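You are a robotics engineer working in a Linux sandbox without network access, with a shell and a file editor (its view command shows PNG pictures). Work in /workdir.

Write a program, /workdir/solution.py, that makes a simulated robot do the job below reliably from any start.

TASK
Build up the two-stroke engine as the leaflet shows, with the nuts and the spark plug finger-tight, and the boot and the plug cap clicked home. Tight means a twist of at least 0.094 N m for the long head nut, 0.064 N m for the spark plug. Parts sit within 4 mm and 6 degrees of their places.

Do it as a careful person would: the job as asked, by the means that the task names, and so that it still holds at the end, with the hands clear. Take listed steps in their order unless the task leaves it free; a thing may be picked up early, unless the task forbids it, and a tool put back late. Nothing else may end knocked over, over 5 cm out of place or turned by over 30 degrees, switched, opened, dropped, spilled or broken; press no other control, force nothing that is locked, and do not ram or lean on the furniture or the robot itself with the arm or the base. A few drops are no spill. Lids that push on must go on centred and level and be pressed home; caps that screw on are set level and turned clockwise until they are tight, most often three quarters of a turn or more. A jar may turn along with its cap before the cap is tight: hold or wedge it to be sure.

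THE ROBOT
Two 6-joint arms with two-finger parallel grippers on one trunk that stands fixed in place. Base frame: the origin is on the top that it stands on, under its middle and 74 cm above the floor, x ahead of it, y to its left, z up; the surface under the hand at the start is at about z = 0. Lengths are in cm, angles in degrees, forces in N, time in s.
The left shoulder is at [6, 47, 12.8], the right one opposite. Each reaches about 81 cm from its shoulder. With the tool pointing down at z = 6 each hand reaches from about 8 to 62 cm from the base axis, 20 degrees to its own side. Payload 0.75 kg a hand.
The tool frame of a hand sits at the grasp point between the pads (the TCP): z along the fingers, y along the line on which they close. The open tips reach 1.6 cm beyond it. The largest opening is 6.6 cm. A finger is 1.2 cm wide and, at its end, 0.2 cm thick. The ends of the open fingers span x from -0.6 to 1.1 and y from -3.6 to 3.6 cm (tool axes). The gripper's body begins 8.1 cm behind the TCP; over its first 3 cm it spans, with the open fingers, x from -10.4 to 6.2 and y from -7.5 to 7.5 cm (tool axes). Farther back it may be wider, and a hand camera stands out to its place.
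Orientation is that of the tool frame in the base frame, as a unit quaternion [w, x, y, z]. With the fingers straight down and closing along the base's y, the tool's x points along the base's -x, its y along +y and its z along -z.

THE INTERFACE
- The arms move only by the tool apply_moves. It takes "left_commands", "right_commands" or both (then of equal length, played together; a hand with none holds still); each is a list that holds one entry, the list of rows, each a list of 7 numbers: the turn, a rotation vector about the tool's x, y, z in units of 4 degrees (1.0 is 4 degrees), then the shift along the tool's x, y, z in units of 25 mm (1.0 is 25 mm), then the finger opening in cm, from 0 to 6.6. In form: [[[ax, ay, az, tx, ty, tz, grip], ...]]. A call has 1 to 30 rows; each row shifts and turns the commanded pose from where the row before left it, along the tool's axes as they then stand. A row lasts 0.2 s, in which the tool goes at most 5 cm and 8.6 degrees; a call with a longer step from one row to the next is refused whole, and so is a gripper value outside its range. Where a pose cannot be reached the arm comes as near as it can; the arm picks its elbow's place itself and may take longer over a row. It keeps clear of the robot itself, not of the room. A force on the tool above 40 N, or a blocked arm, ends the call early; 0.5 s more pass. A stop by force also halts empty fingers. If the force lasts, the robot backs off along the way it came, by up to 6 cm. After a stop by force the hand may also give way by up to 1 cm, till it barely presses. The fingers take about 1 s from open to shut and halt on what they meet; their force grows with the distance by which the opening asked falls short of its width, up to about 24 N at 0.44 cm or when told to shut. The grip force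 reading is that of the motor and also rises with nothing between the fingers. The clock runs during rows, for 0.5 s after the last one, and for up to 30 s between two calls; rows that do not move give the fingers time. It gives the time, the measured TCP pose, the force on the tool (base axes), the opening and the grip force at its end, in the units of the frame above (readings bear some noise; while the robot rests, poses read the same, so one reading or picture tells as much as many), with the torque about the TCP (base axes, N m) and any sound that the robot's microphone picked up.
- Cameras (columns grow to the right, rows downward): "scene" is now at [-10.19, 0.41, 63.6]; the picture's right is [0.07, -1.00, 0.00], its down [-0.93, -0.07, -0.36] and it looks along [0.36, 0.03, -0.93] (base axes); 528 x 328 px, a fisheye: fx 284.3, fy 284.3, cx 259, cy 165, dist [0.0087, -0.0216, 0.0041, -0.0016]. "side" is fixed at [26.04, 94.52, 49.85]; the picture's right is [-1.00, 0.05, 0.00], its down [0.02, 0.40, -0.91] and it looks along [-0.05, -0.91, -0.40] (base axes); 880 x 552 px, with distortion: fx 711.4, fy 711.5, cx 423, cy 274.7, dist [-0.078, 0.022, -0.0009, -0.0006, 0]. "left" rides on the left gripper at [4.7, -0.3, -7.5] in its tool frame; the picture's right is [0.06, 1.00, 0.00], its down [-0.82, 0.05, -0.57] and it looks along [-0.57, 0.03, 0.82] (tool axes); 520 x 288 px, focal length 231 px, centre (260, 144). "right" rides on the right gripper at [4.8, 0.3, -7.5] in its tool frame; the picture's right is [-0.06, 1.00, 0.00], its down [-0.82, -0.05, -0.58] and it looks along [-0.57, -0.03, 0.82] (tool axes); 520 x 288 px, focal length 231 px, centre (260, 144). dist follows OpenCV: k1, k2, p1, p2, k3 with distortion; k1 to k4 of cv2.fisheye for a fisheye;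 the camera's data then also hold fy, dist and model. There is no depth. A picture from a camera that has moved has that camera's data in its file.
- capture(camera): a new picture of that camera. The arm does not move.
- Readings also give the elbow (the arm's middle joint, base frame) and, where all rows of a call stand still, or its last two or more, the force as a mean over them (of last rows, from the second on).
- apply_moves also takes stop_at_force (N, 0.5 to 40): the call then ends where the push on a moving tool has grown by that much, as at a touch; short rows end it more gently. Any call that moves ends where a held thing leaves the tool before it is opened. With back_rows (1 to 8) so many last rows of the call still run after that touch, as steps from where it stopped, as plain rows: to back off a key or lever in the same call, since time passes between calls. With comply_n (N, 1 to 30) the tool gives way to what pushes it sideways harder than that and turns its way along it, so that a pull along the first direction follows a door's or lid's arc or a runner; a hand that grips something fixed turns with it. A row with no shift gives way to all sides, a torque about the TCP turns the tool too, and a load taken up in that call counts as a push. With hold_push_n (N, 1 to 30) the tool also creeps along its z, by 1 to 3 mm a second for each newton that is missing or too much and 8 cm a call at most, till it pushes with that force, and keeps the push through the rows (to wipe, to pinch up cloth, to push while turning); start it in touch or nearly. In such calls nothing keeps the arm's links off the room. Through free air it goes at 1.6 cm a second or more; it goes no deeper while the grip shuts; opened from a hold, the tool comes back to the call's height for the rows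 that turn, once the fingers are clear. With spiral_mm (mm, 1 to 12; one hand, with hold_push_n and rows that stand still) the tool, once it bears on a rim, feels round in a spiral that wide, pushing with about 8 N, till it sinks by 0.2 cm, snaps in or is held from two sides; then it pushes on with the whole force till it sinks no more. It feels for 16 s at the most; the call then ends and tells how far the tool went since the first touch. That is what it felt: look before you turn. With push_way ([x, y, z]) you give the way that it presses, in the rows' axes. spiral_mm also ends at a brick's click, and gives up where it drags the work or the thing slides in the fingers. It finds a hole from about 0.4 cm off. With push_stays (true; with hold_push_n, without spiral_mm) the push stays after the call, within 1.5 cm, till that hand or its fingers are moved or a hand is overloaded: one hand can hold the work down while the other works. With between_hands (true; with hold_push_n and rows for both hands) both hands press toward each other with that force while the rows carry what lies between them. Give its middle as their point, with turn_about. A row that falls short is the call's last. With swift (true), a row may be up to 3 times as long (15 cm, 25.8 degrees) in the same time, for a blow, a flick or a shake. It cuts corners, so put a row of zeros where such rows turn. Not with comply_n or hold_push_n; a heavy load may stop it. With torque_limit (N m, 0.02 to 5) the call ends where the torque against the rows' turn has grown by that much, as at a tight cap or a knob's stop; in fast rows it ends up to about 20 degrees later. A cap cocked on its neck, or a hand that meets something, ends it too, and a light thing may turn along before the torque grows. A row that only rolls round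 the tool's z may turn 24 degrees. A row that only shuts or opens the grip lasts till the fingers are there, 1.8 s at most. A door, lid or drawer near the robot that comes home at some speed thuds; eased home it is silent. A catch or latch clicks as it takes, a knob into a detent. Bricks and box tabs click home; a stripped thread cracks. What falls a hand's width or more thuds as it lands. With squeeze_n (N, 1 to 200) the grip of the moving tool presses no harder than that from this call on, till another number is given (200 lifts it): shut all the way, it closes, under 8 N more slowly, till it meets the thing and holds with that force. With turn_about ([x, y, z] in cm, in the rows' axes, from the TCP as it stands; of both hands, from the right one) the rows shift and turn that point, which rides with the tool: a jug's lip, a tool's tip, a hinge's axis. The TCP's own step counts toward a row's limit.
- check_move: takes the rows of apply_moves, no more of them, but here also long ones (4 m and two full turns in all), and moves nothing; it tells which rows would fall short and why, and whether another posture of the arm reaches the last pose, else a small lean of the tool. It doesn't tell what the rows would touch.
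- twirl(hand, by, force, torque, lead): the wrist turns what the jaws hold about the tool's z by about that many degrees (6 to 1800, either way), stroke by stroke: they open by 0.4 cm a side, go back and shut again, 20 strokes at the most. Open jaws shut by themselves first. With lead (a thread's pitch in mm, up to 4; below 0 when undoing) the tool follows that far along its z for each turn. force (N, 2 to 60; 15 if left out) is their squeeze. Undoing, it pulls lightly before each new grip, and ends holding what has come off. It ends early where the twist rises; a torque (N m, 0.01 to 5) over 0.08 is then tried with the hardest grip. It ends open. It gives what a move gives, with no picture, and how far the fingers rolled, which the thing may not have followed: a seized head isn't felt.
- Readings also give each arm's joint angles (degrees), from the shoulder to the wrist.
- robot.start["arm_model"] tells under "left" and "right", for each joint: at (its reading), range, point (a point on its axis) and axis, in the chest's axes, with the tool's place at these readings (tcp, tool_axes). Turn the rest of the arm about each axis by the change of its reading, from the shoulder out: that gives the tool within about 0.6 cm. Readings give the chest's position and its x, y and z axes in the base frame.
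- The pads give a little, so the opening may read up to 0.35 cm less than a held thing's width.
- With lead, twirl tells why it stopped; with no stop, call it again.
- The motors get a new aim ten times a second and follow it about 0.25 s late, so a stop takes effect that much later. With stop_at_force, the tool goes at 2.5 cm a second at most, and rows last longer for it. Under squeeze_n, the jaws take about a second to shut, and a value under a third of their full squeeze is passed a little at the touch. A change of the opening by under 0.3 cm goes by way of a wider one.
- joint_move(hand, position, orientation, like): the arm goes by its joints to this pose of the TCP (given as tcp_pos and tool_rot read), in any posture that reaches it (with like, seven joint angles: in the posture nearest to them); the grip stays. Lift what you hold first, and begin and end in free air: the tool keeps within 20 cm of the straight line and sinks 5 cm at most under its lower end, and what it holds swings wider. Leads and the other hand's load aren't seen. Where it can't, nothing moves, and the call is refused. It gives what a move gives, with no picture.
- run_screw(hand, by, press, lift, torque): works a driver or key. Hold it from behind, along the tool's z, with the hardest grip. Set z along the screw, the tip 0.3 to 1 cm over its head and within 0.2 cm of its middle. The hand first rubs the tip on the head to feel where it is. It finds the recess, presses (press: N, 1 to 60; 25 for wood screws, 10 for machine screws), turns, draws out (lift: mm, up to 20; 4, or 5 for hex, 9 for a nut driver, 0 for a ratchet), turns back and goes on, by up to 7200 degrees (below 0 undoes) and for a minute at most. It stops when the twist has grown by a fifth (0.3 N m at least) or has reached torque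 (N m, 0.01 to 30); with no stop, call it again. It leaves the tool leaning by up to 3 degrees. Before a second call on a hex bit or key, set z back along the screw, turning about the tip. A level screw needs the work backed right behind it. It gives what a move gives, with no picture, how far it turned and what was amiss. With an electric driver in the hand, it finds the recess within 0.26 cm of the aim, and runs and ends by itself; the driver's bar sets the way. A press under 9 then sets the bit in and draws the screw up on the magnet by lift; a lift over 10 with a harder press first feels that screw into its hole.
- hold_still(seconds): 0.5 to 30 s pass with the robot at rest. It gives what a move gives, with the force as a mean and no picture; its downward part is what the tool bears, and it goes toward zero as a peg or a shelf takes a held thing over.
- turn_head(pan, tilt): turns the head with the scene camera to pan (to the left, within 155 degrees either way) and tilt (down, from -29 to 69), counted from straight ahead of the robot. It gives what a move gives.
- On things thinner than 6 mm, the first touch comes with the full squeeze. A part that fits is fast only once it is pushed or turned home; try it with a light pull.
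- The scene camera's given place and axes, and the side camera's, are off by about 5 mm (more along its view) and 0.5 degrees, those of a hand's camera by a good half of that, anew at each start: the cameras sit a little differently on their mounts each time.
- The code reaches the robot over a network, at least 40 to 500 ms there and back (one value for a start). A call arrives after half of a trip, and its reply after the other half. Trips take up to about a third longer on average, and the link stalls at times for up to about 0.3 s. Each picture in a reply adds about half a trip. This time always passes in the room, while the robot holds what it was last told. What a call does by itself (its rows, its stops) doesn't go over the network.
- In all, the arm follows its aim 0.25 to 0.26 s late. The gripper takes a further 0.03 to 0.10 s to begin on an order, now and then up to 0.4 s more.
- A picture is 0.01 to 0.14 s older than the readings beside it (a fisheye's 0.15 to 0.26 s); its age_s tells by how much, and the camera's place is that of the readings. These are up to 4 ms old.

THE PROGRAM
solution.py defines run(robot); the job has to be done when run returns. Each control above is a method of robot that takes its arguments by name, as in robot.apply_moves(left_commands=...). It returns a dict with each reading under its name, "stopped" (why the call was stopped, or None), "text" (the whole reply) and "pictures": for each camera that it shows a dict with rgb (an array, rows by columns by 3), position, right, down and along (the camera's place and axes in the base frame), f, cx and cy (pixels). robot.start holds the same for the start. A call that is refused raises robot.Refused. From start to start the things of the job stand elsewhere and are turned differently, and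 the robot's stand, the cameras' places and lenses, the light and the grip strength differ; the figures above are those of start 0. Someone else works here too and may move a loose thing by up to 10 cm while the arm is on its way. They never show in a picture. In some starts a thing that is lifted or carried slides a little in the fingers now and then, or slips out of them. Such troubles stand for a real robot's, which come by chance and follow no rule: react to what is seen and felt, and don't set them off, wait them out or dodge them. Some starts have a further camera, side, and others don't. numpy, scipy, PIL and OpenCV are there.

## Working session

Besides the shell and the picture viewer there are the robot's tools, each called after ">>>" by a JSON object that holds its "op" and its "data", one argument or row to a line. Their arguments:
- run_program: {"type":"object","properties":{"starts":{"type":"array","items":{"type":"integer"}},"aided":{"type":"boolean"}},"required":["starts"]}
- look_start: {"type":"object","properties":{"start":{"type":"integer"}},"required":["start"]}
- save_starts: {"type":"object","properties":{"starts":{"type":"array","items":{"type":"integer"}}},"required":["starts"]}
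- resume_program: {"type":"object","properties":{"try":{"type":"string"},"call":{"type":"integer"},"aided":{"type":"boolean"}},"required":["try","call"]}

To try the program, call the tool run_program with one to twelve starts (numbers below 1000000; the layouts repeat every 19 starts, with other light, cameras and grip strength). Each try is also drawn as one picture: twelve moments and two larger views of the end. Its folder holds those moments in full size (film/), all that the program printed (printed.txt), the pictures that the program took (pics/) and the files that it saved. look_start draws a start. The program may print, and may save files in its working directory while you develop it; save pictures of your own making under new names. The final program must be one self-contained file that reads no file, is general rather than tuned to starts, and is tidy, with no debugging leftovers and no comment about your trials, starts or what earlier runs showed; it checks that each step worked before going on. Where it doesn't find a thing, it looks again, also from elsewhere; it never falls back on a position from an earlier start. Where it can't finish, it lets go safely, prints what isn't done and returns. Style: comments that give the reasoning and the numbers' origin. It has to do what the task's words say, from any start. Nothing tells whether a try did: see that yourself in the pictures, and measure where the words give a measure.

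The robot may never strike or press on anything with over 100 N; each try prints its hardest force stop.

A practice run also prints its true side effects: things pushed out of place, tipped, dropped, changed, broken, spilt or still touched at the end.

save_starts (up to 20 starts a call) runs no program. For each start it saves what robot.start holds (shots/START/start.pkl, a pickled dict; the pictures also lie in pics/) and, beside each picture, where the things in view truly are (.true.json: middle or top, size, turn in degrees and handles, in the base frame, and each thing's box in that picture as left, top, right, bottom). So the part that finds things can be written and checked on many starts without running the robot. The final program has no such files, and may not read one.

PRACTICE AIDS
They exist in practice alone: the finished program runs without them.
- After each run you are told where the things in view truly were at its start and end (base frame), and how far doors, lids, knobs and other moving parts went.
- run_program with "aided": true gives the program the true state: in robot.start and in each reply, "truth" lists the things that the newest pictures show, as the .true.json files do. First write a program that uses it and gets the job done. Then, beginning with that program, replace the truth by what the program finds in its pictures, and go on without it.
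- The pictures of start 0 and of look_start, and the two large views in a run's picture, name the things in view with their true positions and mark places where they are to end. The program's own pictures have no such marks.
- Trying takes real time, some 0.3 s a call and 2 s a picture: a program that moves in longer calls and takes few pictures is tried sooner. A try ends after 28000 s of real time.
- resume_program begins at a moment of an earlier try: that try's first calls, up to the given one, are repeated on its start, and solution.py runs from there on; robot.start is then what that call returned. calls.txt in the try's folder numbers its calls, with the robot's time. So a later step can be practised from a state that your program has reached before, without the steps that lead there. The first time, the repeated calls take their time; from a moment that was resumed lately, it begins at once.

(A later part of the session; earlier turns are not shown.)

```bash
cd /workdir; cat src/h_parts.py; cat src/k_run.py
```

```text
# ======================================================================================
# Finding the parts: whatever differs in colour from the table and the mat is tried against
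# each part's silhouettes in each way that it can lie, and the best are fitted by their edges.
# ======================================================================================

def hue(rgb):
    """Colour without brightness. It is a logarithm, so a camera's colour cast only shifts it."""
    logs = np.log(np.asarray(rgb, np.float32) + 8)
    return logs - logs.mean(-1, keepdims=True)


# The things' hues, less that of grey.
PAINTS = {paint: np.float32([red, -red - blue, blue]) for paint, (red, blue) in {
    "grey": (0, 0), "blue": (-0.34, 0.37), "red": (0.74, -0.46), "green": (-0.17, -0.05), "copper": (0.42, -0.46),
    "brass": (0.25, -0.39), "wood": (0.2, -0.23), "mat": (-0.16, 0.07)}.items()}


@functools.cache
def ways_to_lie(name):
    """The distinct rotations, but for a turn about the vertical, in which a part can lie, each
    with the degrees that it takes to tip it over. Standing as in the engine comes first."""
    faces = []
    for normal, tip in sorted(SHAPES[name].faces(), key=lambda face: face[0][2] > -0.999):
        alike = [turn(yaw * Z) @ normal for yaw in KINDS[name].turns]
        if tip > 3 and all(angle(one, other) > 12 for other, _ in faces for one in alike):
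            faces.append((normal, tip))
    return [(swing(normal, -Z), tip) for normal, tip in faces]


def lying(scene, shape, R, at):
    """The pose in which a shape turned by R has its middle over at and touches the mat or table."""
    T = pose(at, R) @ pose(-shape.middle)
    return raised(T, scene.floor(at) - place(T, shape.points)[:, 2].min())


class Finder:
    """Looks for parts in some views, where they show things that aren't known yet."""

    def __init__(self, scene, views):
        self.scene, self.views, self.hue, self.odd = scene, views, {}, {}
        self.doubts = []    # places that need a closer look, each with the part that was taken to be there
        for view in views:
            view.T = scene.bench.T @ view.on_bench
            self.odd[view] = np.ones(view.size[::-1], np.float32)
            for shape, T in view.fingers:
                self.odd[view] *= 1 - cv2.dilate(view.cover(shape, T), None, iterations=3)
        self.explain(HOLDERS, scene.bench.T)
        self.explain(MAST, np.eye(4))
        for arm in scene.arms:
            self.explain(ARM_BASE, pose(arm.shoulder * (1, 1, 0)))
        scattered = [t for t in scene.things if t.name in SCATTERED and not t.built_in]
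        for thing in scene.things:
            if thing not in (scene.bench, *scattered):
                self.explain(thing.shape, thing.T)
        for view in views:
            self.compare(view)
        for thing in scattered:
            # Where the bare table shows in place of a part, the part has been moved.
            pixels = np.concatenate([self.odd[v][v.cover(thing.shape, inv(v.T) @ thing.T) > 0] for v in views])
            if pixels.sum() < -0.6 * len(pixels) - 30:
                say('  gone',thing.name,pixels.mean())
                scene.things.remove(thing)
            else:
                self.explain(thing.shape, thing.T)

    def compare(self, view):
        """Rate each pixel: 1 where it is unlike the mat or table that it should show, -1 where it
        is like it, and 0 where there is no telling. Each picture gives its own usual colours."""
        rays = view.rays(np.stack(np.meshgrid(*map(np.arange, view.size)), -1)) @ view.on_bench[:3, :3].T
        low, high = (view.on_bench[:2, 3] + rays[..., :2] * (view.on_bench[2, 3] - z) / np.maximum(-rays[..., 2:], 1e-3)
                     for z in (0, MAT_HIGH[2]))
        on_mat = [((p > MAT_LOW[:2]) & (p < MAT_HIGH[:2])).all(-1) for p in (low, high)]
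        rgb = cv2.GaussianBlur(view.rgb.astype(np.float32), (0, 0), 0.7)
        hues, light, odd, cast = hue(rgb), rgb.mean(2), np.zeros_like(self.odd[view]), 0
        for paint, area in (("mat", on_mat[1]), ("wood", (np.abs(low) < TABLE).all(-1) & ~on_mat[0] & ~on_mat[1])):
            area = (cv2.erode(area.astype(np.uint8), None) > 0) & (self.odd[view] > 0)
            if area.sum() > 500:
                usual, bright = np.median(hues[area], 0), np.median(light[area])
                cast = usual - PAINTS[paint]
                away = length(hues[area] - usual) / length(PAINTS[paint])
                # Steel mirrors the colour of what it stands on, but darker than its surroundings.
                around = cv2.medianBlur(np.where(area, light, bright).astype(np.uint8), 41)[area] + 1.0
                # Wood grain and stains stray a third of the way to grey, and a fifth in brightness.
                odd[area] = np.max([(away - 0.5) / 0.2, (0.73 - light[area] / around) / 0.1,
                                    (0.35 - light[area] / bright) / 0.1], 0).clip(-1, 1)
        self.hue[view], self.odd[view] = (np.nonzero(odd > 0), hues[odd > 0] - cast), odd

    def explain(self, shape, T):
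        for view in self.views:
            self.odd[view] *= 1 - cv2.dilate(view.cover(shape, inv(view.T) @ T), None, iterations=2)

    def seeds(self, odd, radius, count):
        """Places where all views agree that there is something about so big."""
        spacing = 0.4
        p = table_points(self.scene, spacing)[0]
        shape, filled = (len(np.unique(p[:, 0])), -1), 0
        for height in (0, 0.7, 1.4):
            votes = np.zeros((2, len(p)))
            for view in self.views:
                Q = place(inv(view.T), p + height * Z)
                vote = sample(odd[view], view.project(Q))[:, 0] * (Q[:, 2] > 1) * np.minimum(1, 40 / length(Q))
                votes += vote.clip(0), -vote.clip(None, 0)
            filled = filled + np.clip((votes[0] - 1.5 * votes[1] - 0.6) / (votes.sum(0) + 0.5), 0, 1)
        filled = cv2.GaussianBlur(filled.reshape(shape), (0, 0), 0.35 * radius / spacing)
        peaks = (filled == cv2.dilate(filled, None, iterations=int(0.8 * radius / spacing) + 1)) & (filled > 0.15)
        return p[peaks.ravel()][np.argsort(-filled[peaks])[:count]]

    def best_views(self, at, radius):
        """Up to five views that show the place large and from different sides."""
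        points, merit, chosen = at + np.array([(x, y, 0.5) for x, y in ring(radius / 2, 8)]), {}, []
        for view in self.views:
            lines = sight_lines(self.scene, view, view.T, view.fingers, points, 90, 0.35)
            merit[view] = lines.any(1).mean() ** 2 / length(at - view.T[:3, 3])
        while len(chosen) < 5 and max(merit.values()) > 0.004:
            chosen.append(max(merit, key=merit.get))
            for view in merit:
                apart = angle(view.T[:3, 3] - at, chosen[-1].T[:3, 3] - at)
                merit[view] *= min(1, 0.4 + apart / 40) * (view not in chosen)
        return chosen

    def silhouettes(self, name, odd, at, views):
        """Poses near at, for each way to lie and each turn, with the cm2 of odd pixels that each
        accounts for, less those of the usual ones that it would hide. The best come first."""
        shape, half, poses = SHAPES[name], 14, []
        # Only a look at its end tells which way up a nut stands; that is left till it is gripped.
        for R in (R for R, _ in ways_to_lie(name) if name != "nut" or R[2, 2] > -0.9):
            yaws = range(0, 360 // len(KINDS[name].turns) if abs(R[2, 2]) > 0.999 else 360, 15)
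            poses += [lying(self.scene, shape, turn(yaw * Z) @ R, at) for yaw in yaws]
        steps = np.linspace(-1, 1, 13) * (0.5 * shape.radius + 0.5)
        shifts = np.array([(x, y, self.scene.floor(at + (x, y, 0)) - self.scene.floor(at))
                           for x in steps for y in steps])
        areas, grid = 0, np.stack(np.meshgrid(*[np.arange(-half, half + 1)] * 2), -1).reshape(-1, 2)
        for view in views:
            # The silhouettes are drawn small, in cells of so many pixels.
            C, middle = inv(view.T), at + 0.6 * shape.radius * Z
            centre, Q = view.project(place(C, middle)), place(C, middle)
            cell = 1.25 * shape.radius / half * view.f[0] / Q[2]
            masks = np.zeros((len(poses), 2 * half + 1, 2 * half + 1), np.float32)
            for solid in shape.solids:
                corners = (view.project(np.array([place(C @ T, solid.points) for T in poses])) - centre) / cell + half
                for mask, points in zip(masks, np.int32(8 * corners)):
                    cv2.fillConvexPoly(mask, cv2.convexHull(points), 1, shift=3)
            cells = view.project(place(C, middle + shifts))[:, None] + cell * grid
            windows = sample(cv2.GaussianBlur(odd[view], (0, 0), 0.4 * cell), cells)[..., 0]
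            cell_area = (cell * length(Q) / view.f[0]) ** 2
            areas = areas + masks.reshape(len(poses), -1) @ windows.T * cell_area / len(views)
        best = [(area.max(), pose(shifts[area.argmax()]) @ T) for area, T in zip(areas, poses)]
        return sorted(best, key=lambda entry: -entry[0])

    def fit(self, shape, T, views):
        """Fit a shape by its edges, starting from T. Returns the share of them found, and the pose."""
        scene, points = self.scene, place(T, shape.skin(0.5))
        others = [(t.shape, t.T) for t in scene.things if t is not scene.bench
                  and length(t.middle - T[:3, 3]) < 2 * t.shape.radius + 6] + [(HOLDERS, scene.bench.T)]
        # On the mat's edge, or against something else, a part may be tilted.
        uneven = np.ptp([scene.floor(points + d) for d in 0.8 * np.array([X, -X, Y, -Y])]) > 0 or any(
            cKDTree(place(To, other.skin(0.5))).query(points)[0].min() < 0.6 for other, To in others)
        doubt = spread(0.25 + 0.05 * shape.radius, 9 if uneven else 1.5, 0.5 if uneven else 0.1, 8)
        doubt = pivoted(doubt, T[:3, :3] @ shape.middle)
        rough, information = Outlines(views, shape, T, others, 70), np.linalg.inv(doubt)
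        starts = search(lambda d, blur: rough.score(many_nudged(T, d), blur), doubt,
                        1200 if uneven else 400, 2, (2, 1.2, 0.7))
        fine = Outlines(views, shape, nudged(T, starts[0]), others, 250)
        fits = [nudged(T, refine(fine, T, d, information, (2, 1.5))[0]) for d in starts]
        return max(((float(fine.score(fit, 0.7)), fit) for fit in fits), key=lambda entry: entry[0])

    def painted(self, view, paint):
        """The view's ratings, with the odd pixels of another paint counting against."""
        odd, (pixels, hues) = self.odd[view].copy(), self.hue[view]
        gaps = {other: length(hues - PAINTS[other]) for other in PAINTS}
        own = np.min([gaps[like] for like in ((paint, "wood", "mat") if paint == "grey" else (paint,))], 0)
        odd[pixels] *= np.where(own < np.min(list(gaps.values()), 0) + 0.1, 1, -0.3)
        return odd

    def best_pose(self, name, poses, views):
        """Fit the best two turns of each way to lie. Returns the best fit's merit and pose."""
        tried = []
        for area, T in poses:
            alike = [other for _, _, other in tried if angle(T[2, :3], other[2, :3]) < 10]
            if area > 0.7 * poses[0][0] and len(alike) < 2 + (name == "barrel") and len(tried) < 9 and all(
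                    min(length(rotvec(other[:3, :3] @ turn(yaw * Z) @ T[:3, :3].T)) for yaw in KINDS[name].turns) > 35
                    and (T[2, 2] ** 2 > 0.5 or angle(T[:3, 2], other[:3, 2]) > 35) for other in alike):
                score, fit = self.fit(SHAPES[name], T, views)
                # Parts are seldom upside down, and some look nearly the same that way.
                tried.append((score + 0.2 * (area / poses[0][0] - 1) + 0.05 * min(fit[2, 2], 0), fit, T))
        return max(tried, key=lambda entry: entry[0])[:2]

    def find(self, name, count):
        """Up to so many parts of that name, which are added to the scene."""
        shape, candidates, fits, things = SHAPES[name], [], [], []
        odd = {view: self.painted(view, shape.solids[0].paint) for view in self.views}
        usual = ConvexHull(shape.points).area / 4    # a convex body's mean silhouette
        for at in self.seeds(odd, shape.radius, count + 3):
            views = self.best_views(at, shape.radius)
            if len(views) > 1:
                candidates.append((self.silhouettes(name, odd, at, views), views))
        for poses, views in sorted(candidates, key=lambda entry: -entry[0][0][0]):
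            fill = min(poses[0][0] / usual, 1)
            if fill > 0.15 and sum(merit > 0.3 + 0.3 * fill for merit, *_ in fits) < count:
                score, T = self.best_pose(name, poses, views)
                close = sum(length((view.T - T)[:3, 3]) < 27 for view in views) > 1
                fits.append((score + 0.3 * fill * (score > 0.1), T, close))
                say('  seed',name,place(T,shape.middle),'tilt',round(angle(T[:3,2],Z)),len(views),'fill %.2f score %.2f'%(fill,score),fits[-1][2])
        for merit, T, close in sorted(fits, key=lambda entry: -entry[0]):
            # Two things cannot be in one place.
            taken = any(t.shape.holds(place(inv(t.T) @ T, shape.middle))
                        for t in self.scene.things if t is not self.scene.bench)
            if len(things) < count and not taken:
                if merit > 0.3:
                    doubt = pivoted(spread(0.2, 3, 0.07, 4), T[:3, :3] @ shape.middle)
                    things.append(self.scene.add(name, shape, T, doubt))
                    self.explain(shape, T)
                # A clear find has a merit of 0.55 to 0.9; what doesn't stand upright is easily misread.
                if not close and (merit < 0.55 or T[2, 2] < 0.9):
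                    self.doubts.append((place(T, shape.middle), things[-1] if merit > 0.3 else None))
        return things


def find_parts(scene, views, name=None):
    """Find those of the scattered parts that aren't known, and one of the given name, looking
    closer wherever there is doubt. Returns the views with the closer ones added."""
    for last in (False, False, False, True):
        finder = Finder(scene, views)
        missing = Counter(SCATTERED) - Counter(t.name for t in scene.things)
        if name and not loose_parts(scene, name):
            missing[name] = max(missing[name], 1)
        for entry in missing.items():
            finder.find(*entry)
        if last or not finder.doubts:
            return views
        for at, _ in sorted(finder.doubts, key=lambda doubt: doubt[0][1]):
            views = survey(scene, at + np.c_[ring(1.5, 6), np.zeros(6)], views, 2, 18, 2)
        scene.things = [t for t in scene.things if t not in [thing for _, thing in finder.doubts]]


def loose_parts(scene, name):
    return [t for t in scene.things if t.name == name and not t.built_in]


def take_stock(scene):
    """Find the engine, calibrate both arms on it and find the parts."""
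    for arm in scene.arms:
        arm.sync()
        arm.line(arm.parking, 4)
    views = [find_engine(scene)]
    # These are only expected; like all parts they are looked at before they are gripped.
    for name, at in HELD_READY:
        scene.add(name, SHAPES[name], scene.bench.T @ pose(at), spread(0.3, 0.5, 0.05, 2))
    for arm in scene.arms:
        views += calibrate(scene, arm)
    scene.margin = 2.5
    points, free = table_points(scene, 3.0)
    find_parts(scene, survey(scene, points[free], views))


def seek(scene, name, near):
    """Look afresh for a part: round the place near, if given, then all over the table, then from lower down."""
    (points, free), views = table_points(scene, 2.5), []
    for radius, distance, most in ((14, 30, 4), (np.inf, 33, 9), (np.inf, 23, 16))[near is None:]:
        around = free if near is None else free & (length((points - near)[:, :2]) < radius)
        views = survey(scene, points[around], views, 3, distance, most) if around.any() else views
        views = find_parts(scene, views, name) if views else views
        if loose_parts(scene, name):
            return
    raise Trouble("it is nowhere to be seen")


def make_out(scene, arm, part, slack, enough, earlier=()):
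    """Look at a part from where the arm is and, if that doesn't bear it out, from two more sides
    than in the earlier views. Returns the view that does, or None."""
    rim = np.c_[ring(part.shape.high[0], 6), np.zeros(6)] + part.middle
    rim[:, 2] = place(part.T, part.shape.points)[:, 2].max() + 0.2
    wanted = {part: pivoted(slack, part.T[:3, :3] @ part.shape.middle)}
    first = [scene.look(arm, wanted)] if arm else []
    for view in itertools.chain(first, tour(scene, rim, earlier, 2 + len(earlier), 20, 2, wanted)):
        say('  make_out',part.name,round(view.scores[part],2),part.middle,tru(part))
        if view.scores[part] > enough:
            return view
    return None


def find_stub(scene, barrel):
    """But for its exhaust stub the barrel looks the same turned half round. Look at the end where the
    stub should be and, failing that, at the other one, and leave the barrel's pose as fits best."""
    plain = 0.28    # where the stub is, a third to a half of its outline shows; the bare end gives next to none

    def stub_score():
        best, mouth = 0, place(barrel.T, [(x, -7, z) for x, z in ring(1, 6, 0, 2.3)])
        for view in tour(scene, mouth, (), 2, 22, 2, {barrel: None}):
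            C = inv(view.T)
            outline = Outline(view, STUB, C @ barrel.T, view.fingers + [(t.shape, C @ t.T) for t in scene.things])
            best = max(best, outline.score(C @ barrel.T, 0.7) * (outline.weight.sum() > 60))
            say('  stub',[best],outline.weight.sum(),bearing(barrel.T[:,0]),tru(barrel))
            if best > plain:
                break
        return best
    expected = stub_score()
    if expected <= plain:
        barrel.value = spun(barrel.T, 180)
        if stub_score() < expected + 0.1:
            barrel.value = spun(barrel.T, 180)


def right_way_round(view, nut):
    """A nut is open at one end only. If the view shows an end, see whether it has a dark hole
    in its middle, and turn the nut's pose round if that is not as believed."""
    line = unit(place(inv(nut.T), view.T[:3, 3]) - nut.shape.middle)
    if abs(line[2]) > 0.5:
        end = nut.shape.high[2] * (line[2] > 0)
        rings = [view.project(place(inv(view.T) @ nut.T, np.c_[ring(r), np.full(24, end)])) for r in (0.15, 0.48)]
        inner, outer = (np.median(sample(np.float32(view.rgb), uv)) for uv in rings)
        say('  nut end',line[2].round(2),inner,outer)
        if (inner < 0.7 * outer) == (line[2] > 0):
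            nut.value = nut.T @ pose(2 * nut.shape.middle, turn(180 * X))


def look_into(scene, nut):
    """Look at one end of a lying nut, from as low and as straight on as an arm can."""
    rooms, looks = [Room(scene, arm, alone=True) for arm in scene.arms], 0
    for (aside, tilt), distance, end, room in itertools.product(
            ((0, 30), (20, 30), (-20, 30), (0, 15), (35, 35), (-35, 35), (0, -75)), (16, 23), (0, 180), rooms):
        arm, T = room.arm, viewpoint(nut.middle, bearing(nut.T[:, 2]) + end + aside, tilt, distance)
        q = arm.joints(T)
        if (looks < 5 and leeway(q) > 3 and room.clearance(q[None], WIDE)[0] > 1.5
                and sight_lines(scene, arm.lens, T @ arm.mount.value, [], nut.middle[None], 30, 0).any()):
            view = scene.try_look(arm, T, {nut: pivoted(spread(0.3, 3, 0.1, 8), nut.T[:3, :3] @ nut.shape.middle)})
            say('  look_into',view and view.scores[nut],nut.middle,nut.T[:3,2],tru(nut))
            if view and view.scores[nut] > 0.25:
                return right_way_round(view, nut)
            looks += 1


# ======================================================================================
# The job, in the leaflet's order.
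# ======================================================================================

STEPS = ([(name, (0, 0)) for name in ("reed block", "boot", "green gasket", "barrel", "copper gasket", "head")]
         + [(name, stud) for name in ("washer", "nut") for stud in STUDS]
         + [("spark plug", (0, 0)), ("plug cap", (0, 0))])


def recover(scene, part, seat):
    """After a mishap, find out whether the part is still held, and draw the working hand clear."""
    scene.mishaps += 1
    reply = scene.robot.hold_still(seconds=1)
    for arm in scene.arms:
        arm.note(reply)
        if arm.dropped:
            # What slips out over its seat has most likely slid down onto it.
            T, part.built_in = part.T, over_seat(part, seat())
            arm.load = part.hand = None
            part.reset(spun(seat(), bearing(T[:, 0])) if part.built_in else T, spread(0.1, 1, 0.1, 3))
            if not part.built_in:
                scene.things.remove(part)
        if arm.load and part.clicked:
            part.built_in = True
            let_go(part, spun(seat(), bearing(part.T[:, 0])), spread(0.06, 0.5, 0.05, 1), arm.width + 1)
        elif arm.load:
            height = way_off(part, seat()) if over_seat(part, seat()) else 6 - part.middle[2]
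            arm.line(raised(arm.tool(), max(height, 0)), 0.5, push=down(0))
        elif not scene.parked(arm):
            arm.jaws(max(arm.width + 1.2, arm.grip))
            if Room(scene, arm).clearance(arm.q[None], arm.grip)[0] < 1.5:
                arm.draw_back()


def build_in(scene, name, stud):
    """One step of the leaflet, tried up to eight times."""
    kind, part, scene.mishaps = KINDS[name], None, 0
    base = next(t for t in scene.things if t.name == kind.on)

    def seat():
        # Nothing on the engine is tilted, so only the place is taken from the part below.
        return pose(place(base.T, np.add(kind.seat, (*stud, 0))), scene.crankcase.T[:3, :3])
    for attempt in range(8):
        try:
            # A part that lies on the table and has failed twice may have been misread, so it is sought afresh.
            afresh = attempt > 0 and attempt % 2 == 0
            if afresh and name in SCATTERED and part in scene.things and not part.hand and not over_seat(part, seat()):
                scene.things.remove(part)
            if part not in scene.things:
                if not loose_parts(scene, name):
                    seek(scene, name, part and part.middle)
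                part = loose_parts(scene, name)[0]
            arm = None
            if not part.built_in:
                # A fresh grip often helps, but flat parts are hard to get off the table again.
                move = fetch(scene, part, seat(), afresh and part.shape.high[2] > 1)
                arm = move.arm
                Mating(scene, part, seat, move).run()
            check_seated(scene, arm, part, seat)
            if kind.pitch:
                screw_home(scene, part, seat)
            return
        except Exception as trouble:    # also a refused call or a fit that breaks down: another try may do
            print(f"{name}: {trouble}")
            mishap(trouble)
            with contextlib.suppress(Trouble, scene.robot.Refused):
                recover(scene, part, seat)
    raise Trouble(f"the {name} could not be built in")


def clear_away(scene):
    """Set down whatever is still held, and take the hands out of the way."""
    for arm in 3 * sorted(scene.arms, key=scene.parked):    # three tries each
        try:
            if arm.dropped:
                arm.load = None
            if arm.load:
                set_down(scene, arm.load, plan_move(scene, arm.load, scene.crankcase.T, regrip=True))
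            scene.park(arm)
        except (Trouble, scene.robot.Refused) as trouble:
            print(f"clearing away: {trouble}")
            scene.mishaps += 1


def run(robot):
    scene, steps = Scene(robot), list(STEPS)
    try:
        take_stock(scene)
        while steps:
            build_in(scene, *steps[0])
            del steps[0]
        print("The engine is built up.")
    except Exception as trouble:    # whatever the cause, the hands are still taken clear
        mishap(trouble)
        print(f"Stopped, because {trouble}. Not built in: {', '.join(name for name, _ in steps)}.")
    if scene.crankcase:
        clear_away(scene)
```

```bash
cd /workdir; cat dev/mk.sh; echo ----; cat dev/harness.py; echo ----; cat dev/final.py; echo ----; cat dev/tp.py; echo ----; sed -n 1,60p dev/mock.py | cut -c1-220; nproc
```

```text
#!/bin/bash
# mk.sh experiment.py : development build
cd /workdir; cat src/[a-z]_*.py dev/harness.py "$@" > solution.py; python -m py_compile solution.py && wc -l solution.py
----

# ---------------- development harness ----------------
import pickle, time, io, os
np.set_printoptions(suppress=True,linewidth=200,precision=2)
def _named():
    N={'CRANKCASE':CRANKCASE,'BENCH':BENCH,'LEAFLET':LEAFLET,'F-1':FINGERS[-1],'F1':FINGERS[1],'MAST':MAST,'HOLDERS':HOLDERS,'ARM_BASE':ARM_BASE,'STUB':STUB}; N.update(SHAPES)
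    N.update({'class '+k:v for k,v in globals().items() if isinstance(v,type) and v.__module__==Scene.__module__ and k not in('Spy',)})
    N.update({'kind '+k:v for k,v in globals().get('KINDS',{}).items()})
    return N
def save(obj,f):
    ids={id(v):k for k,v in _named().items()}
    class P(pickle.Pickler):
        def persistent_id(s,o): return 'robot' if isinstance(o,Spy) else ids.get(id(o))
    with open(f,'wb') as h: P(h,2).dump(obj)
def load(f,robot=None):
    N=_named(); N['robot']=robot
    class U(pickle.Unpickler):
        def persistent_load(s,k): return N[k]
    return U(open(f,'rb')).load()
class TimeUp(BaseException): pass
REAL_LIMIT=125*60
class Spy:
    def __init__(s,r): s.r=r; s.start=r.start; s.Refused=r.Refused; s.n=0; s.clock=0; s.truth=None; s.t0=time.time(); s.log=open('replies.txt','w'); globals()['LOG']=open('log.txt','w')
    def __getattr__(s,k):
        f=getattr(s.r,k)
        def g(**a):
            if time.time()-s.t0>REAL_LIMIT: raise TimeUp
            s.n+=1; r=f(**a); s.clock=r.get('clock',s.clock); s.truth=r.get('truth',s.truth); s.last=r
            if k!='capture':
                side=[h for h in('left','right') if h+'_commands' in a or a.get('hand')==h]
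                lines=[l for l in r['text'].split('\n') if not l.startswith(('left_','right_','chest','head pan','clock','truth')) or any(l.startswith(h) for h in side)]
                s.log.write(f'{s.n} {k} t={s.clock} '+' | '.join(lines)[:900]+'\n'); s.log.flush()
                odd=[l for l in lines if l and not l.startswith(("left_","right_")) and "joints allow" not in l and "stops so far" not in l]
                if odd: say('   ',' | '.join(odd)[:260])
            return r
        return g
SPY=[None]; NPIC=[0]
def say(*a):
    if SPY[0]: LOG.write(' '.join([f'[{SPY[0].n} {SPY[0].clock:.0f}s]',*map(str,a)]).replace('  ',' ').replace('  ',' ')+'\n'); LOG.flush()
    else: print(*a)
def _vstate(v): return {k:x for k,x in v.__dict__.items() if k in('rgb','f','centre','fisheye','T','on_bench','fingers','scores')}
def _vset(v,d):
    T=d['T']; p=dict(rgb=d['rgb'],f=d['f'][0],fy=d['f'][1],cx=d['centre'][0]+.5,cy=d['centre'][1]+.5,position=T[:3,3],right=T[:3,0],down=T[:3,1],along=T[:3,2])
    if d['fisheye'] is not None: p.update(model='fisheye',dist=d['fisheye'])
    v.__init__(p); v.__dict__.update(d)
View.__getstate__=_vstate; View.__setstate__=_vset
_study=Scene.study
def _study2(self,view,arm,*a,**k):
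    if SPY[0] is None: return _study(self,view,arm,*a,**k)
    os.makedirs('dbg',exist_ok=True); n=SPY[0].n; lens=[x.lens for x in self.arms]
    for x in self.arms: x.lens=None
    save((self,arm,a,k,view),f'dbg/pre{n}.pkl')
    for x,l in zip(self.arms,lens): x.lens=l
    _study(self,view,arm,*a,**k)
    C=inv(view.T); save(dict(items=[(t.shape,C@t.T) for t in self.things]+view.fingers,scores={t.name:s for t,s in view.scores.items() if s},truth=SPY[0].truth),f'dbg/post{n}.pkl')
Scene.study=_study2
def checkpoint(obj,label): save(obj,f'ck_{label}.pkl'); say('checkpoint',label)
def true_of(name,near=None):
    T=[t for t in SPY[0].truth or [] if name in t['name']]
    if near is not None: T=sorted(T,key=lambda t:np.linalg.norm(np.array(t['centre'])-near))[:1]
    return [(t['centre'],t['yaw'],t['tilt']) for t in T]
NAMES={'green base gasket':'green gasket','copper head gasket':'copper gasket','finned cylinder barrel':'barrel','cylinder head':'head','thick head washer':'washer','reed valve block':'reed block','long head nut':'nut','spark plug':'spark plug','red plug cap':'plug cap','rubber inlet boot':'boot'}
def tru(part,r=1.6):
    if SPY[0] is None: return ''
    return [(t['centre'],t['yaw'],t['tilt']) for t in SPY[0].truth or [] if NAMES.get(t['name'])==part.name and np.linalg.norm(t['centre']-part.middle)<r] or ''
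def mishap(e):
    import traceback
    say('MISHAP',repr(e), traceback.format_exc() if not isinstance(e,Trouble) else [f.name for f in traceback.extract_tb(e.__traceback__)])
if '_run' not in globals() and 'run' in globals():
    _run=run; _build_in=build_in; _take_stock=take_stock
    def build_in(scene,name,stud):
        say('=====',name,stud,'real',round(time.time()-SPY[0].t0),mem()); _build_in(scene,name,stud); checkpoint(scene,f'{STEPS.index((name,stud))}')
    def take_stock(scene):
        _take_stock(scene); checkpoint(scene,'stock')
        for t in scene.things: say('stock',t.name,t.middle,round(angle(t.T[:3,2],Z)))
    def run(robot):
        robot=SPY[0]=Spy(robot)
        try: _run(robot)
        except TimeUp: print('TIME UP')
        import resource; print('calls',robot.n,'clock',robot.clock,'real',round(time.time()-robot.t0),'cpu',round(time.process_time()),'MB',resource.getrusage(0).ru_maxrss//1000)
def mem():
_watch=watch
def watch(scene,part):
    score=_watch(scene,part); say('  in hand',round(score,2),part.middle,round(angle(part.T[:3,2],Z),1),tru(part),'w',part.hand.width); return score
----
# the final build: the sources without the development statements, with a check for undefined and unused names
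import glob,re,ast,builtins,sys,symtable
t=''.join(open(f).read() for f in sorted(glob.glob('/workdir/src/[a-z]_*.py')))
t=''.join(l for l in t.splitlines(True) if not re.match(r'\s*(say|mishap)\(',l))
tree=ast.parse(t); open(sys.argv[1] if len(sys.argv)>1 else '/workdir/solution.py','w').write(t)
top=symtable.symtable(t,'s','exec'); G={s.get_name() for s in top.get_symbols() if s.is_assigned() or s.is_imported() or s.is_namespace()}
def walk(tab):
    for s in tab.get_symbols():
        if s.is_global() and s.is_referenced() and s.get_name() not in G and not hasattr(builtins,s.get_name()): print('undefined',s.get_name(),tab.get_name())
    for c in tab.get_children(): walk(c)
walk(top)
names=lambda n,c:{x.id for x in ast.walk(n) if isinstance(x,ast.Name) and isinstance(x.ctx,c)}
print('unused globals',sorted(G-names(tree,ast.Load)))
for f in ast.walk(tree):
    if isinstance(f,ast.FunctionDef):
        u=(names(f,ast.Store)|{a.arg for a in f.args.args})-names(f,ast.Load)-{'_','self'}
        if u: print('unused',f.name,u)
print('long',[i+1 for i,l in enumerate(t.split('\n')) if len(l)>120],'lines',t.count('\n'))
print('words',[l.strip() for l in t.split('\n') if re.search(r'\b(truth|tru\(|open\(|pickle|trial|layout|debug|TODO|start \d)',l)])
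----
# tp.py layouts [seed]: the planner alone, on true poses
import os,json,sys,traceback
os.environ['OMP_NUM_THREADS']=os.environ['OPENBLAS_NUM_THREADS']='1'
exec(compile(open('/workdir/solution.py').read(),'/workdir/solution.py','exec')); exec(compile(open('/workdir/dev/mock.py').read(),'mock','exec')); cv2.setNumThreads(1)
class Par: pass
def true_scene(M):
    sc=Scene(M); sc.margin=1.5
    sc.bench=sc.add('bench',BENCH,M.E,spread(.01,.01)); sc.crankcase=sc.add('crankcase',CRANKCASE,M.E,spread(.01,.01)); sc.add('leaflet',LEAFLET,M.fixed[2].T,spread(.01,.01))
    for o in M.parts: sc.add(o.name,o.shape,o.T,spread(.01,.01))
    for arm in sc.arms: arm.errors.value=M.A[arm.side]['err']; arm.q=arm.joints(arm.parking)
    return sc
if __name__=='__main__':
  for n in map(int,sys.argv[1].split(',')):
    M=Mock(n,int(sys.argv[2]) if len(sys.argv)>2 else 0,render=False); sc=true_scene(M); out=[]; t0=time.time(); L=[]
    say=lambda *a:L.append(a)
    for name,stud in STEPS:
        kind=KINDS[name]; base=next(t for t in sc.things if t.name==kind.on); seat=pose(place(base.T,np.add(kind.seat,(*stud,0))),M.E[:3,:3]); part=loose_parts(sc,name)[0]
        for k in range(4):
            try: m=plan_move(sc,part,seat,False)
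            except Exception as e: out.append(f'{name} at {part.middle} FAIL {e!r}'); break
            a=L[-1]
            if a[3][0]>8 or not m.final: out.append(f'{name} at {part.middle} tilt {angle(part.T[:3,2],Z):.0f} '+' '.join(map(str,[a[2],list(map(float,a[3])),*a[4:7],a[-1]])))
            part.value=m.goal
            if m.final: break
        part.value=seat; part.built_in=True
        if kind.pitch:
            for g,sp in((kind.grips[0],1.4),(kind.hexagon,.25)):
              try: s=plan_strokes(sc,part,g[0],g[1]+sp); out+=[f'{name} {stud} {sp} strokes {s[0].side} {s[1]} {s[2]-s[3]}']*bool(name!='nut' or abs(s[1])>15)
              except Exception as e: out.append(f'{name} strokes FAIL {e!r}')
    print('layout',n,f'{time.time()-t0:.0f}s',*out,sep='\n   ',flush=True)
import resource; print('MB',resource.getrusage(0).ru_maxrss//1000)
----
# offline stand-in for the robot: sticky joints, rule-based contacts, ray-cast pictures
TRUE={'green base gasket':'green gasket','copper head gasket':'copper gasket','finned cylinder barrel':'barrel','cylinder head':'head','thick head washer':'washer','reed valve block':'reed block','long head nut':'nut','s
LEAF=list(zip([20.16,20.75,20.25,19.45,20.32,18.5,19.6,20.15,19.71,20.87,20.88,19.99,19.39,20.32,20.62,20.6,20.2,19.55,21.18],[-3.62,-1.67,-6.31,-4.3,0.01,7.27,-0.85,-2.06,-4.44,-2.21,-0.5,-8.46,2.89,-0.02,-2.01,3.53,-0.
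COL={'grey':(135,135,132),'blue':(60,75,110),'mat':(62,100,88),'wood':(175,135,80),'green':(50,110,70),'copper':(170,95,55),'brass':(175,140,50),'red':(170,35,30),'black':(35,35,35),'white':(215,212,205),'steel':(150,150
class MockRefused(Exception): pass
class Obj:
    def __init__(s,name,shape,T): s.name,s.shape,s.T,s.hand,s.seat,s.turned,s.click=name,shape,T,None,None,0,False
def true_poses(n):
    import json,glob
    T={}
    for f in glob.glob(f'/workdir/shots/{n}/pics/*.true.json'):
        for t in json.load(open(f))['things']: T[t['name'],tuple(t['centre'])]=t
    T=list(T.values()); g=[t for t in T if t['name'].startswith('green')][0]['centre']; E=pose((g[0]+6,g[1]-30,0)); out=[]
    for i in range(4): out.append(('washer',E@pose((-7.5,-17.5-5*i,1.8))))
    for t in T:
        if t['name'] in TRUE and 'washer' not in t['name']:
            k=TRUE[t['name']]; sh=SHAPES[k]; best=None; c=np.array(t['centre'])
            for az in ([0] if t['tilt']<2 else range(0,360,90 if t['tilt']>40 else 10)):
                R=turn((t['yaw']+90)*Z)@turn(t['tilt']*(turn(az*Z)@X))
                P=pose(c,R)@pose(-sh.middle); p=place(P,sh.skin(.4)); b=place(inv(E),p); on=((b[:,:2]>MAT_LOW[:2])&(b[:,:2]<MAT_HIGH[:2])).all(1)
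                low=(p[:,2]-.9*on).min() if 'gasket' not in k else 0
                if best is None or abs(low)<abs(best[0]): best=(low,P)
            out.append((k,pose(-best[0]*Z)@best[1]))
    while sum(k=='nut' for k,_ in out)<4: out.append(('nut',pose((20.0,15.7,.9))))
    return E,out
class Mock:
    Refused=MockRefused
    def __init__(s,n,seed=0,render=True):
        s.n=n; s.rng=rng=np.random.default_rng(seed*100+n); s.render=render; s.clock=0; s.calls=0; s.pics=0; s.events=[]; s.hooks=[]
        st=pickle.load(open(f'/workdir/shots/{n}/start.pkl','rb')); s.st=st; s.E,parts=true_poses(n)
        s.fixed=[Obj('bench',BENCH,s.E),Obj('crankcase',CRANKCASE,s.E),Obj('leaflet',LEAFLET,s.E@pose((*LEAF[n],0))),Obj('mast',MAST,np.eye(4))]+[Obj('base',ARM_BASE,pose((6,y,0))) for y in(47,-47)]
        s.parts=[Obj(k,SHAPES[k],T) for k,T in parts]; s.A={}; s.head=st['head pan, tilt']; s.camerr=np.r_[rng.normal(size=3)*.4,rng.normal(size=3)*.4]
        for side in('left','right'):
            q=np.delete(st[side+'_joint angles'],2)*((-1,1,1,-1,1,-1) if side=='left' else 1); sh=np.array([6,47 if side=='left' else -47,12.8])
            nominal=inv(read_pose(st,side))@View(st['pictures'][side]).T
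            s.A[side]=dict(q=q,sh=sh,aim=pose(forward(sh,q)[0][:3,3]+.8*Z,DOWN),err=rng.normal(size=6)*1.3,nominal=nominal,mount=nudged(nominal,np.r_[rng.normal(size=3)*.2,rng.normal(size=3)*.25]),w=6.6,held=None,fr=DRAG
        s.slide=0; s.slip=0; s.start=s.reply(); s.start['pictures']={k:s.picture(k) for k in('scene','left','right')}
    def tool(s,side,q=None): a=s.A[side]; return forward(a['sh'],(a['q'] if q is None else q)+a['err'])[0]
    def reply(s,stopped=None,text=''):
        r=dict(stopped=stopped,text=text,clock=round(s.clock,1),pictures={}); r['head pan, tilt']=s.head; s.calls+=1
        for side,a in s.A.items():
            T=forward(a['sh'],a['q'])[0]; x,y,z,w=Rotation.from_matrix(T[:3,:3]).as_quat()
            r.update({side+'_tcp_pos':T[:3,3].round(2).tolist(),side+'_tool_rot':np.round([w,x,y,z],3).tolist(),side+'_wrist_force':(a['F']+s.rng.normal(size=3)*3).tolist(),side+'_ft_torque':(a['tq']+s.rng.normal(size=3)
        for h in s.hooks: h(s)
        return r
    def note(s,t):
        if not s.events or s.events[-1][1]!=t: s.events.append((s.calls,t)); print(f'      MOCK[{s.calls}]',t,flush=True)
    def seats(s,o):
        done={p.name:p for p in s.parts if p.seat is not None}; E=s.E; k=o.name
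        if k=='reed block': return [(E@pose((0,8.4,6.25)),2.33,.17)]
        if k=='boot': return [(done['reed block'].T@pose(3.67*Z),.95,.17)] if 'reed block' in done else []
        if k=='washer': return [(E@pose((*p,20.95)),1.1,.11) for p in STUDS]
        if k=='nut': return [(E@pose((*p,21.25)),.8,.13) for p in STUDS]
        if k=='spark plug': return [(done['head'].T@pose(1.6*Z),1.17,.14)] if 'head' in done else []
        if k=='plug cap': return [(done['spark plug'].T@pose(2.91*Z),3.8,.15)] if 'spark plug' in done else []
        z={'green gasket':11.2,'barrel':11.37,'copper gasket':17.97,'head':18.14}[k]; return [(E@pose(z*Z),STUD_TOP-z,.15)]
    def floor(s,o,T):
        p=place(T,o.shape.skin(.5)); b=place(inv(s.E),p); on=((b[:,:2]>MAT_LOW[:2])&(b[:,:2]<MAT_HIGH[:2])).all(1); return (p[:,2]-.9*on).min()
    def contact(s,o,T,push):
        """the pose that the held part is stopped at"""
2
```

```bash
cd /workdir; cat src/e_arm.py
```

```text
# ======================================================================================
# An arm. Its joints stick, so it is steered joint by joint, each aim leading by the friction.
# ======================================================================================

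# From the arm's model: shoulder to elbow (set off by CROOK degrees), on to the wrist, on to the TCP.
UPPER_ARM, CROOK, FOREARM, HAND = 30.594, 11.31, 30.0, 20.0
# The joints' ranges, less a margin and less the stretched elbow and straight wrist.
JOINT_LOW, JOINT_HIGH = np.array([[-170, -99, 28, -168, 12, -169], [170, 66, 170, 168, 122, 169]])
DOWN = np.diag([-1.0, 1, -1])
WIDE = 6.6
PINCH = np.array([0.38, 0, 1.2])    # the middle of the pads' tips, in the tool's frame
STIFFNESS = np.array([3.6, 3.6, 3.2, 0.45, 0.55, 0.31])    # N m for a degree that a joint trails its aim
JITTER = np.array([0.07, 0.09, 0.11, 0.13, 0.13, 0.1])    # degrees by which a joint's short move misses
# What a joint's aim must lead it by, in degrees: four shares of the arm's weight that the motors
# don't bear, six pulls that change with the posture, and six frictions. Each arm learns its own.
DRAG = np.r_[0.2, 0.55, 0.4, -0.08, np.zeros(6), 0.28, 0.45, 0.42, 0.15, 0.15, 0.28]
DRAG_SPREAD = np.r_[0.15, 0.2, 0.15, 0.08, np.full(6, 0.2), 0.08, 0.12, 0.12, 0.07, 0.07, 0.07]


def about(axis, degrees):
    """Rotation matrices about one axis for any number of angles."""
    K = np.cross(np.eye(3), axis)
    a = np.radians(degrees)[..., None, None]
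    return np.eye(3) + np.sin(a) * K + (1 - np.cos(a)) * (K @ K)


def forward(shoulder, q):
    """The tool's poses and the elbow's places for joint angles q (..., 6)."""
    waist = about(Z, q[..., 0])
    elbow = shoulder + UPPER_ARM * (waist @ about(Y, q[..., 1] + CROOK))[..., 2]
    forearm = waist @ about(Y, q[..., 1] + q[..., 2])
    T = np.tile(np.eye(4), (*q.shape[:-1], 1, 1))
    T[..., :3, :3] = forearm @ about(Z, q[..., 3]) @ about(Y, q[..., 4]) @ about(Z, q[..., 5])
    T[..., :3, 3] = elbow + FOREARM * forearm[..., 2] + HAND * T[..., :3, 2]
    return T, elbow


def corner(side, other, opposite):
    """The angle between two sides of a triangle."""
    return np.degrees(np.arccos(np.clip((side ** 2 + other ** 2 - opposite ** 2) / (2 * side * other), -1, 1)))


def inverse(shoulder, T):
    """Joint angles, elbow up, for the tool's poses T (..., 4, 4); out of reach it is stretched."""
    def arc(y, x):
        return np.degrees(np.arctan2(y, x))
    x, y, z = np.moveaxis(T[..., :3, 3] - HAND * T[..., :3, 2] - shoulder, -1, 0)
    reach, lean = np.sqrt(x * x + y * y + z * z), arc(np.hypot(x, y), z)
    upper, fore = lean - corner(UPPER_ARM, reach, FOREARM) - CROOK, lean + corner(FOREARM, reach, UPPER_ARM)
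    M = np.swapaxes(about(Z, arc(y, x)) @ about(Y, fore), -1, -2) @ T[..., :3, :3]
    return np.stack([arc(y, x), upper, fore - upper, arc(M[..., 1, 2], M[..., 0, 2]),
                     arc(np.hypot(M[..., 0, 2], M[..., 1, 2]), M[..., 2, 2]), arc(M[..., 2, 1], -M[..., 2, 0])], -1)


def leeway(q):
    """Degrees to the nearest joint's limit; below zero the angles cannot be taken up."""
    return np.minimum(q - JOINT_LOW, JOINT_HIGH - q).min(-1)


def down(newtons):
    return np.r_[-newtons * Z, 0, 0, 0]


def backed(T, distance):
    """The tool drawn back half upward and half along its fingers."""
    T = np.array(T)
    T[..., :3, 3] += distance * unit(Z - T[..., :3, 2])
    return T


def read_pose(reply, side):
    w, x, y, z = reply[side + "_tool_rot"]
    return pose(reply[side + "_tcp_pos"], Rotation.from_quat([x, y, z, w]).as_matrix())


class Arm:
    def __init__(self, robot, side, belief):
        self.robot, self.side, self.load = robot, side, None
        self.shoulder = np.array([6, 47 if side == "left" else -47, 12.8])
        self.parking = pose((24, self.shoulder[1], 31), DOWN)    # above everything, out of the other's way
        # The true hand is off its readings by a constant error in each joint, a shift of the
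        # base, and a small rest that changes with the posture. The camera sits a little off, too.
        self.errors = Unknown(belief, np.zeros(6), 1.8 ** 2 * np.eye(6))
        self.base = Unknown(belief, np.eye(4), spread(0.25, 0.03))
        self.rest = Unknown(belief, np.zeros(6), spread(0.05, 0.12))
        self.lens = View(robot.start["pictures"][side])
        self.mount = Unknown(belief, inv(read_pose(robot.start, side)) @ self.lens.T, spread(0.3, 0.35))
        self.unknowns = [self.errors, self.base, self.rest, self.mount]
        self.drag, self.drag_doubt = DRAG.copy(), np.diag(DRAG_SPREAD ** 2)
        self.q, self.grip, self.barred = None, WIDE, []    # barred: aims that the robot would not take up
        self.note(robot.start)
        self.aim, self.adrift = self.q, True

    def note(self, reply):
        """Take the joint angles from a reply; the TCP's reading is the finer one and trims them."""
        self.reply, self.width = reply, reply[self.side + "_grip_width"]
        heard = re.findall(r"\b(snap|pop)\b", reply["text"].partition("heard:")[2]) if self.load else ()
        for sound in heard:
            self.load.clicked = sound == "snap"
        q = np.delete(reply[self.side + "_joint angles"], 2)
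        if self.side == "left":
            q = q * (-1, 1, 1, -1, 1, -1)
        T = forward(self.shoulder, q)[0]
        weights = 1 / np.array([0.015] * 3 + [0.06] * 3)
        J, gap = self.jacobian(q, np.zeros(3)) * weights[:, None], offset(read_pose(reply, self.side), T) * weights
        q = q + np.linalg.solve(J.T @ J + np.eye(6) / 0.04 ** 2, J.T @ gap)
        if self.q is not None:
            keep = np.exp(-length(q - self.q) / 25)
            self.rest.value = self.rest.value * keep
            self.rest.loosen((1 - keep ** 2) * spread(0.05, 0.12), keep)
            keep = np.r_[np.ones(4), np.full(6, 0.99 * keep ** 0.4), np.ones(6)]
            self.drag = self.drag * keep
            self.drag_doubt = self.drag_doubt * np.outer(keep, keep) + np.diag((1 - keep ** 2) * DRAG_SPREAD ** 2)
        self.q = q

    @property
    def dropped(self):
        """Whether the jaws have shut on what they should hold; the thinnest grip is 0.9 cm wide."""
        return self.load is not None and self.width < 0.4

    def jacobian(self, q, point):
        """The nudge of a point of the tool for one degree of each joint."""
        T = forward(self.shoulder, q + np.vstack([np.zeros(6), 1e-4 * np.eye(6)]))[0] @ pose(point)
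        return np.array([slight(moved, T[0]) for moved in T[1:]]).T / 1e-4

    def tool(self):
        """The true pose of the tool, as far as it is known."""
        return nudged(self.base.value @ forward(self.shoulder, self.q + self.errors.value)[0], self.rest.value)

    def camera(self):
        return self.tool() @ self.mount.value

    def joints(self, T):
        """The readings at which the tool truly has the pose or poses T."""
        T = np.array(T)
        T[..., :3, 3] -= self.rest.value[:3]
        T[..., :3, :3] = turn(-self.rest.value[3:]) @ T[..., :3, :3]
        return inverse(self.shoulder, inv(self.base.value) @ T) - self.errors.value

    def within_reach(self, T):
        """The pose or poses T, tipped about the pinch toward the shoulder as far as the elbow needs."""
        reach = (UPPER_ARM + FOREARM) * np.cos(np.radians(JOINT_LOW[2] + 4 + self.errors.value[2] - CROOK) / 2)
        T, away = T @ pose(PINCH), T[..., :3, 3] - place(self.base.value, self.shoulder)
        now = corner(1, 1, length(unit(away) - T[..., :3, 2]))
        tips = np.maximum(now - corner(length(away), HAND, reach), 0)[..., None] * unit(np.cross(T[..., :3, 2], away))
        T[..., :3, :3] = Rotation.from_rotvec(tips, degrees=True).as_matrix() @ T[..., :3, :3]
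        return T @ pose(-PINCH)

    def send(self, aims, **options):
        """Play one row for each aim, more where a step is too long. False if a torque limit ended it."""
        rows, longest = [], np.array([4.6, 8]) * (3 if options.get("swift") else 1)
        for aim in aims:
            for parts in itertools.count(1):
                T = forward(self.shoulder, np.linspace(self.aim, aim, parts + 1))[0]
                steps = [(step[:3, 3], rotvec(step)) for step in np.linalg.inv(T[:-1]) @ T[1:]]
                if (length(steps) < longest).all():
                    break
            rows += [[*map(float, spin / 4), *map(float, shift / 2.5), float(self.grip)] for shift, spin in steps]
            self.aim = aim
        for i in range(0, len(rows), 30):
            reply = self.robot.apply_moves(**{self.side + "_commands": [rows[i:i + 30]]}, **options)
            self.note(reply)
            if reply["stopped"] or "short by" in reply["text"]:
                # The robot has put its aim somewhere near the hand, we don't know just where.
                self.aim, self.adrift = self.q, True
                if "torque_limit" in options and "torque" in str(reply["stopped"]):
                    return False
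                self.barred += [aims[-1]] * ("short by" in reply["text"])
                raise Trouble(f"the {self.side} arm stopped: {reply['stopped'] or 'out of reach'}")
            if self.dropped:
                raise Trouble("it has slipped out of the fingers")
        return True

    def sync(self):
        """In free air, a joint move to where the hand is makes its aim known again."""
        aim = self.q + self.lead(self.q)
        T = forward(self.shoulder, aim)[0]
        x, y, z, w = Rotation.from_matrix(T[:3, :3]).as_quat().tolist()
        try:
            self.note(self.robot.joint_move(hand=self.side, position=T[:3, 3].tolist(), orientation=[w, x, y, z],
                                            like=list(self.reply[self.side + "_joint angles"])))
        except self.robot.Refused:
            return    # too near something; the next occasion will do
        self.aim, self.adrift = aim, False

    def drag_terms(self, q, way):
        """The factors of the drag's entries for each joint, at q and moving that way (-1, 0 or 1)."""
        T, elbow = forward(self.shoulder, q + np.vstack([np.zeros(6), 1e-3 * np.eye(6)]))
        heights = np.c_[elbow[:, 2] / 30, (T[:, 2, 3] - HAND * T[:, 2, 2]) / 30, T[:, 2, 2], T[:, 2, 0]]
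        levers = (heights[1:] - heights[0]) / np.radians(1e-3)
        levers[:3, 2:] *= STIFFNESS[4] / STIFFNESS[1]
        return np.c_[levers, np.eye(6), np.diag(way)]

    def lead(self, q, way=np.zeros(6), push=np.zeros(6)):
        """How far the aims must lead q for the hand to bear its load and give a push (N and N m)."""
        wrench = np.r_[(push[:3] + (self.load.weight if self.load else 0) * Z) * np.degrees(0.01), push[3:]]
        return self.drag_terms(q, way) @ self.drag + wrench @ self.jacobian(q, PINCH) / STIFFNESS

    def follow(self, path, push=None, **options):
        """Take the joints through path, a row for each entry, and end with no lead for friction
        left, so that they do not creep on. With no push it is free air, where a miss teaches the drag."""
        steps = np.diff(path, axis=0, prepend=[self.q])
        if np.abs(steps).max() > 35:
            raise Trouble(f"the {self.side} wrist would have to flip")
        ways = np.sign(steps) * (np.abs(steps) > 0.003)
        wrench = np.zeros(6) if push is None else np.asarray(push, float)
        aims = [q + self.lead(q, way, wrench) for q, way in zip(path, ways)]
        done = self.send([*aims, aims[-1], path[-1] + self.lead(path[-1], push=wrench)], **options)
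        if done and push is None:
            moved = ways[-1] != 0
            A, miss = self.drag_terms(self.q, ways[-1])[moved], (aims[-1] - self.q - self.lead(self.q, ways[-1]))[moved]
            gain = self.drag_doubt @ A.T @ np.linalg.inv(A @ self.drag_doubt @ A.T + 0.15 ** 2 * np.eye(len(A)))
            self.drag = self.drag + gain @ np.clip(miss, -0.7, 0.7)
            self.drag_doubt = self.drag_doubt - gain @ A @ self.drag_doubt
        return done

    def line(self, T, speed, **options):
        """Move the tool straight to T by speed cm a row, slowing at the end."""
        here = self.tool()
        d = offset(T, here)
        count = 1 + int(1.5 * max(length(d[:3]), length(d[3:]) / 4) / speed)
        shares = np.sin(np.linspace(0, np.pi / 2, count + 1)[1:])
        return self.follow(self.joints(many_nudged(here, np.outer(shares, d))), **options)

    def draw_back(self, distance=3):
        """Take the open fingers off the part between them."""
        self.line(self.within_reach(backed(self.tool(), distance)), 0.8, push=down(0))

    def gap(self, T, point):
        return offset(T @ pose(point), self.tool() @ pose(point))

    def step(self, T, point, tolerance, **options):
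        """Move a point of the tool, and its axes, toward where they are in T. tolerance holds six
        lengths and angles that count alike. Every joint that moves ends a little off, so only those
        move that are expected to do more good than harm. False if there are none."""
        gap = self.gap(T, point) / tolerance
        J = self.jacobian(self.q + self.errors.value, point) / np.array(tolerance)[:, None]
        best, change = gap @ gap - 0.5, None
        for chosen in list(itertools.product((0, 1), repeat=6))[1:]:
            turns = np.linalg.lstsq(J * chosen, gap, rcond=None)[0]
            loss = ((gap - J @ turns) ** 2).sum() + ((JITTER * J * chosen) ** 2).sum()
            if loss < best and np.abs(turns).max() < 10:
                best, change = loss, turns * chosen
        return change is not None and self.follow([self.q + 0.6 * change, self.q + change], **options)

    def settle(self, T, point, tolerance, tries=6):
        """Take steps till the point is within tolerance or none would help. If two steps leave it
        2 mm too high, something is in the way."""
        for steps in range(tries):
            gap = self.gap(T, point)
            if np.abs(gap / tolerance).max() < 1 or steps > 1 and gap[2] < -0.2 or not self.step(T, point, tolerance):
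                return

    def jaws(self, opening):
        self.grip = float(np.clip(opening, 0, WIDE))
        self.send([self.aim] * 2)
```

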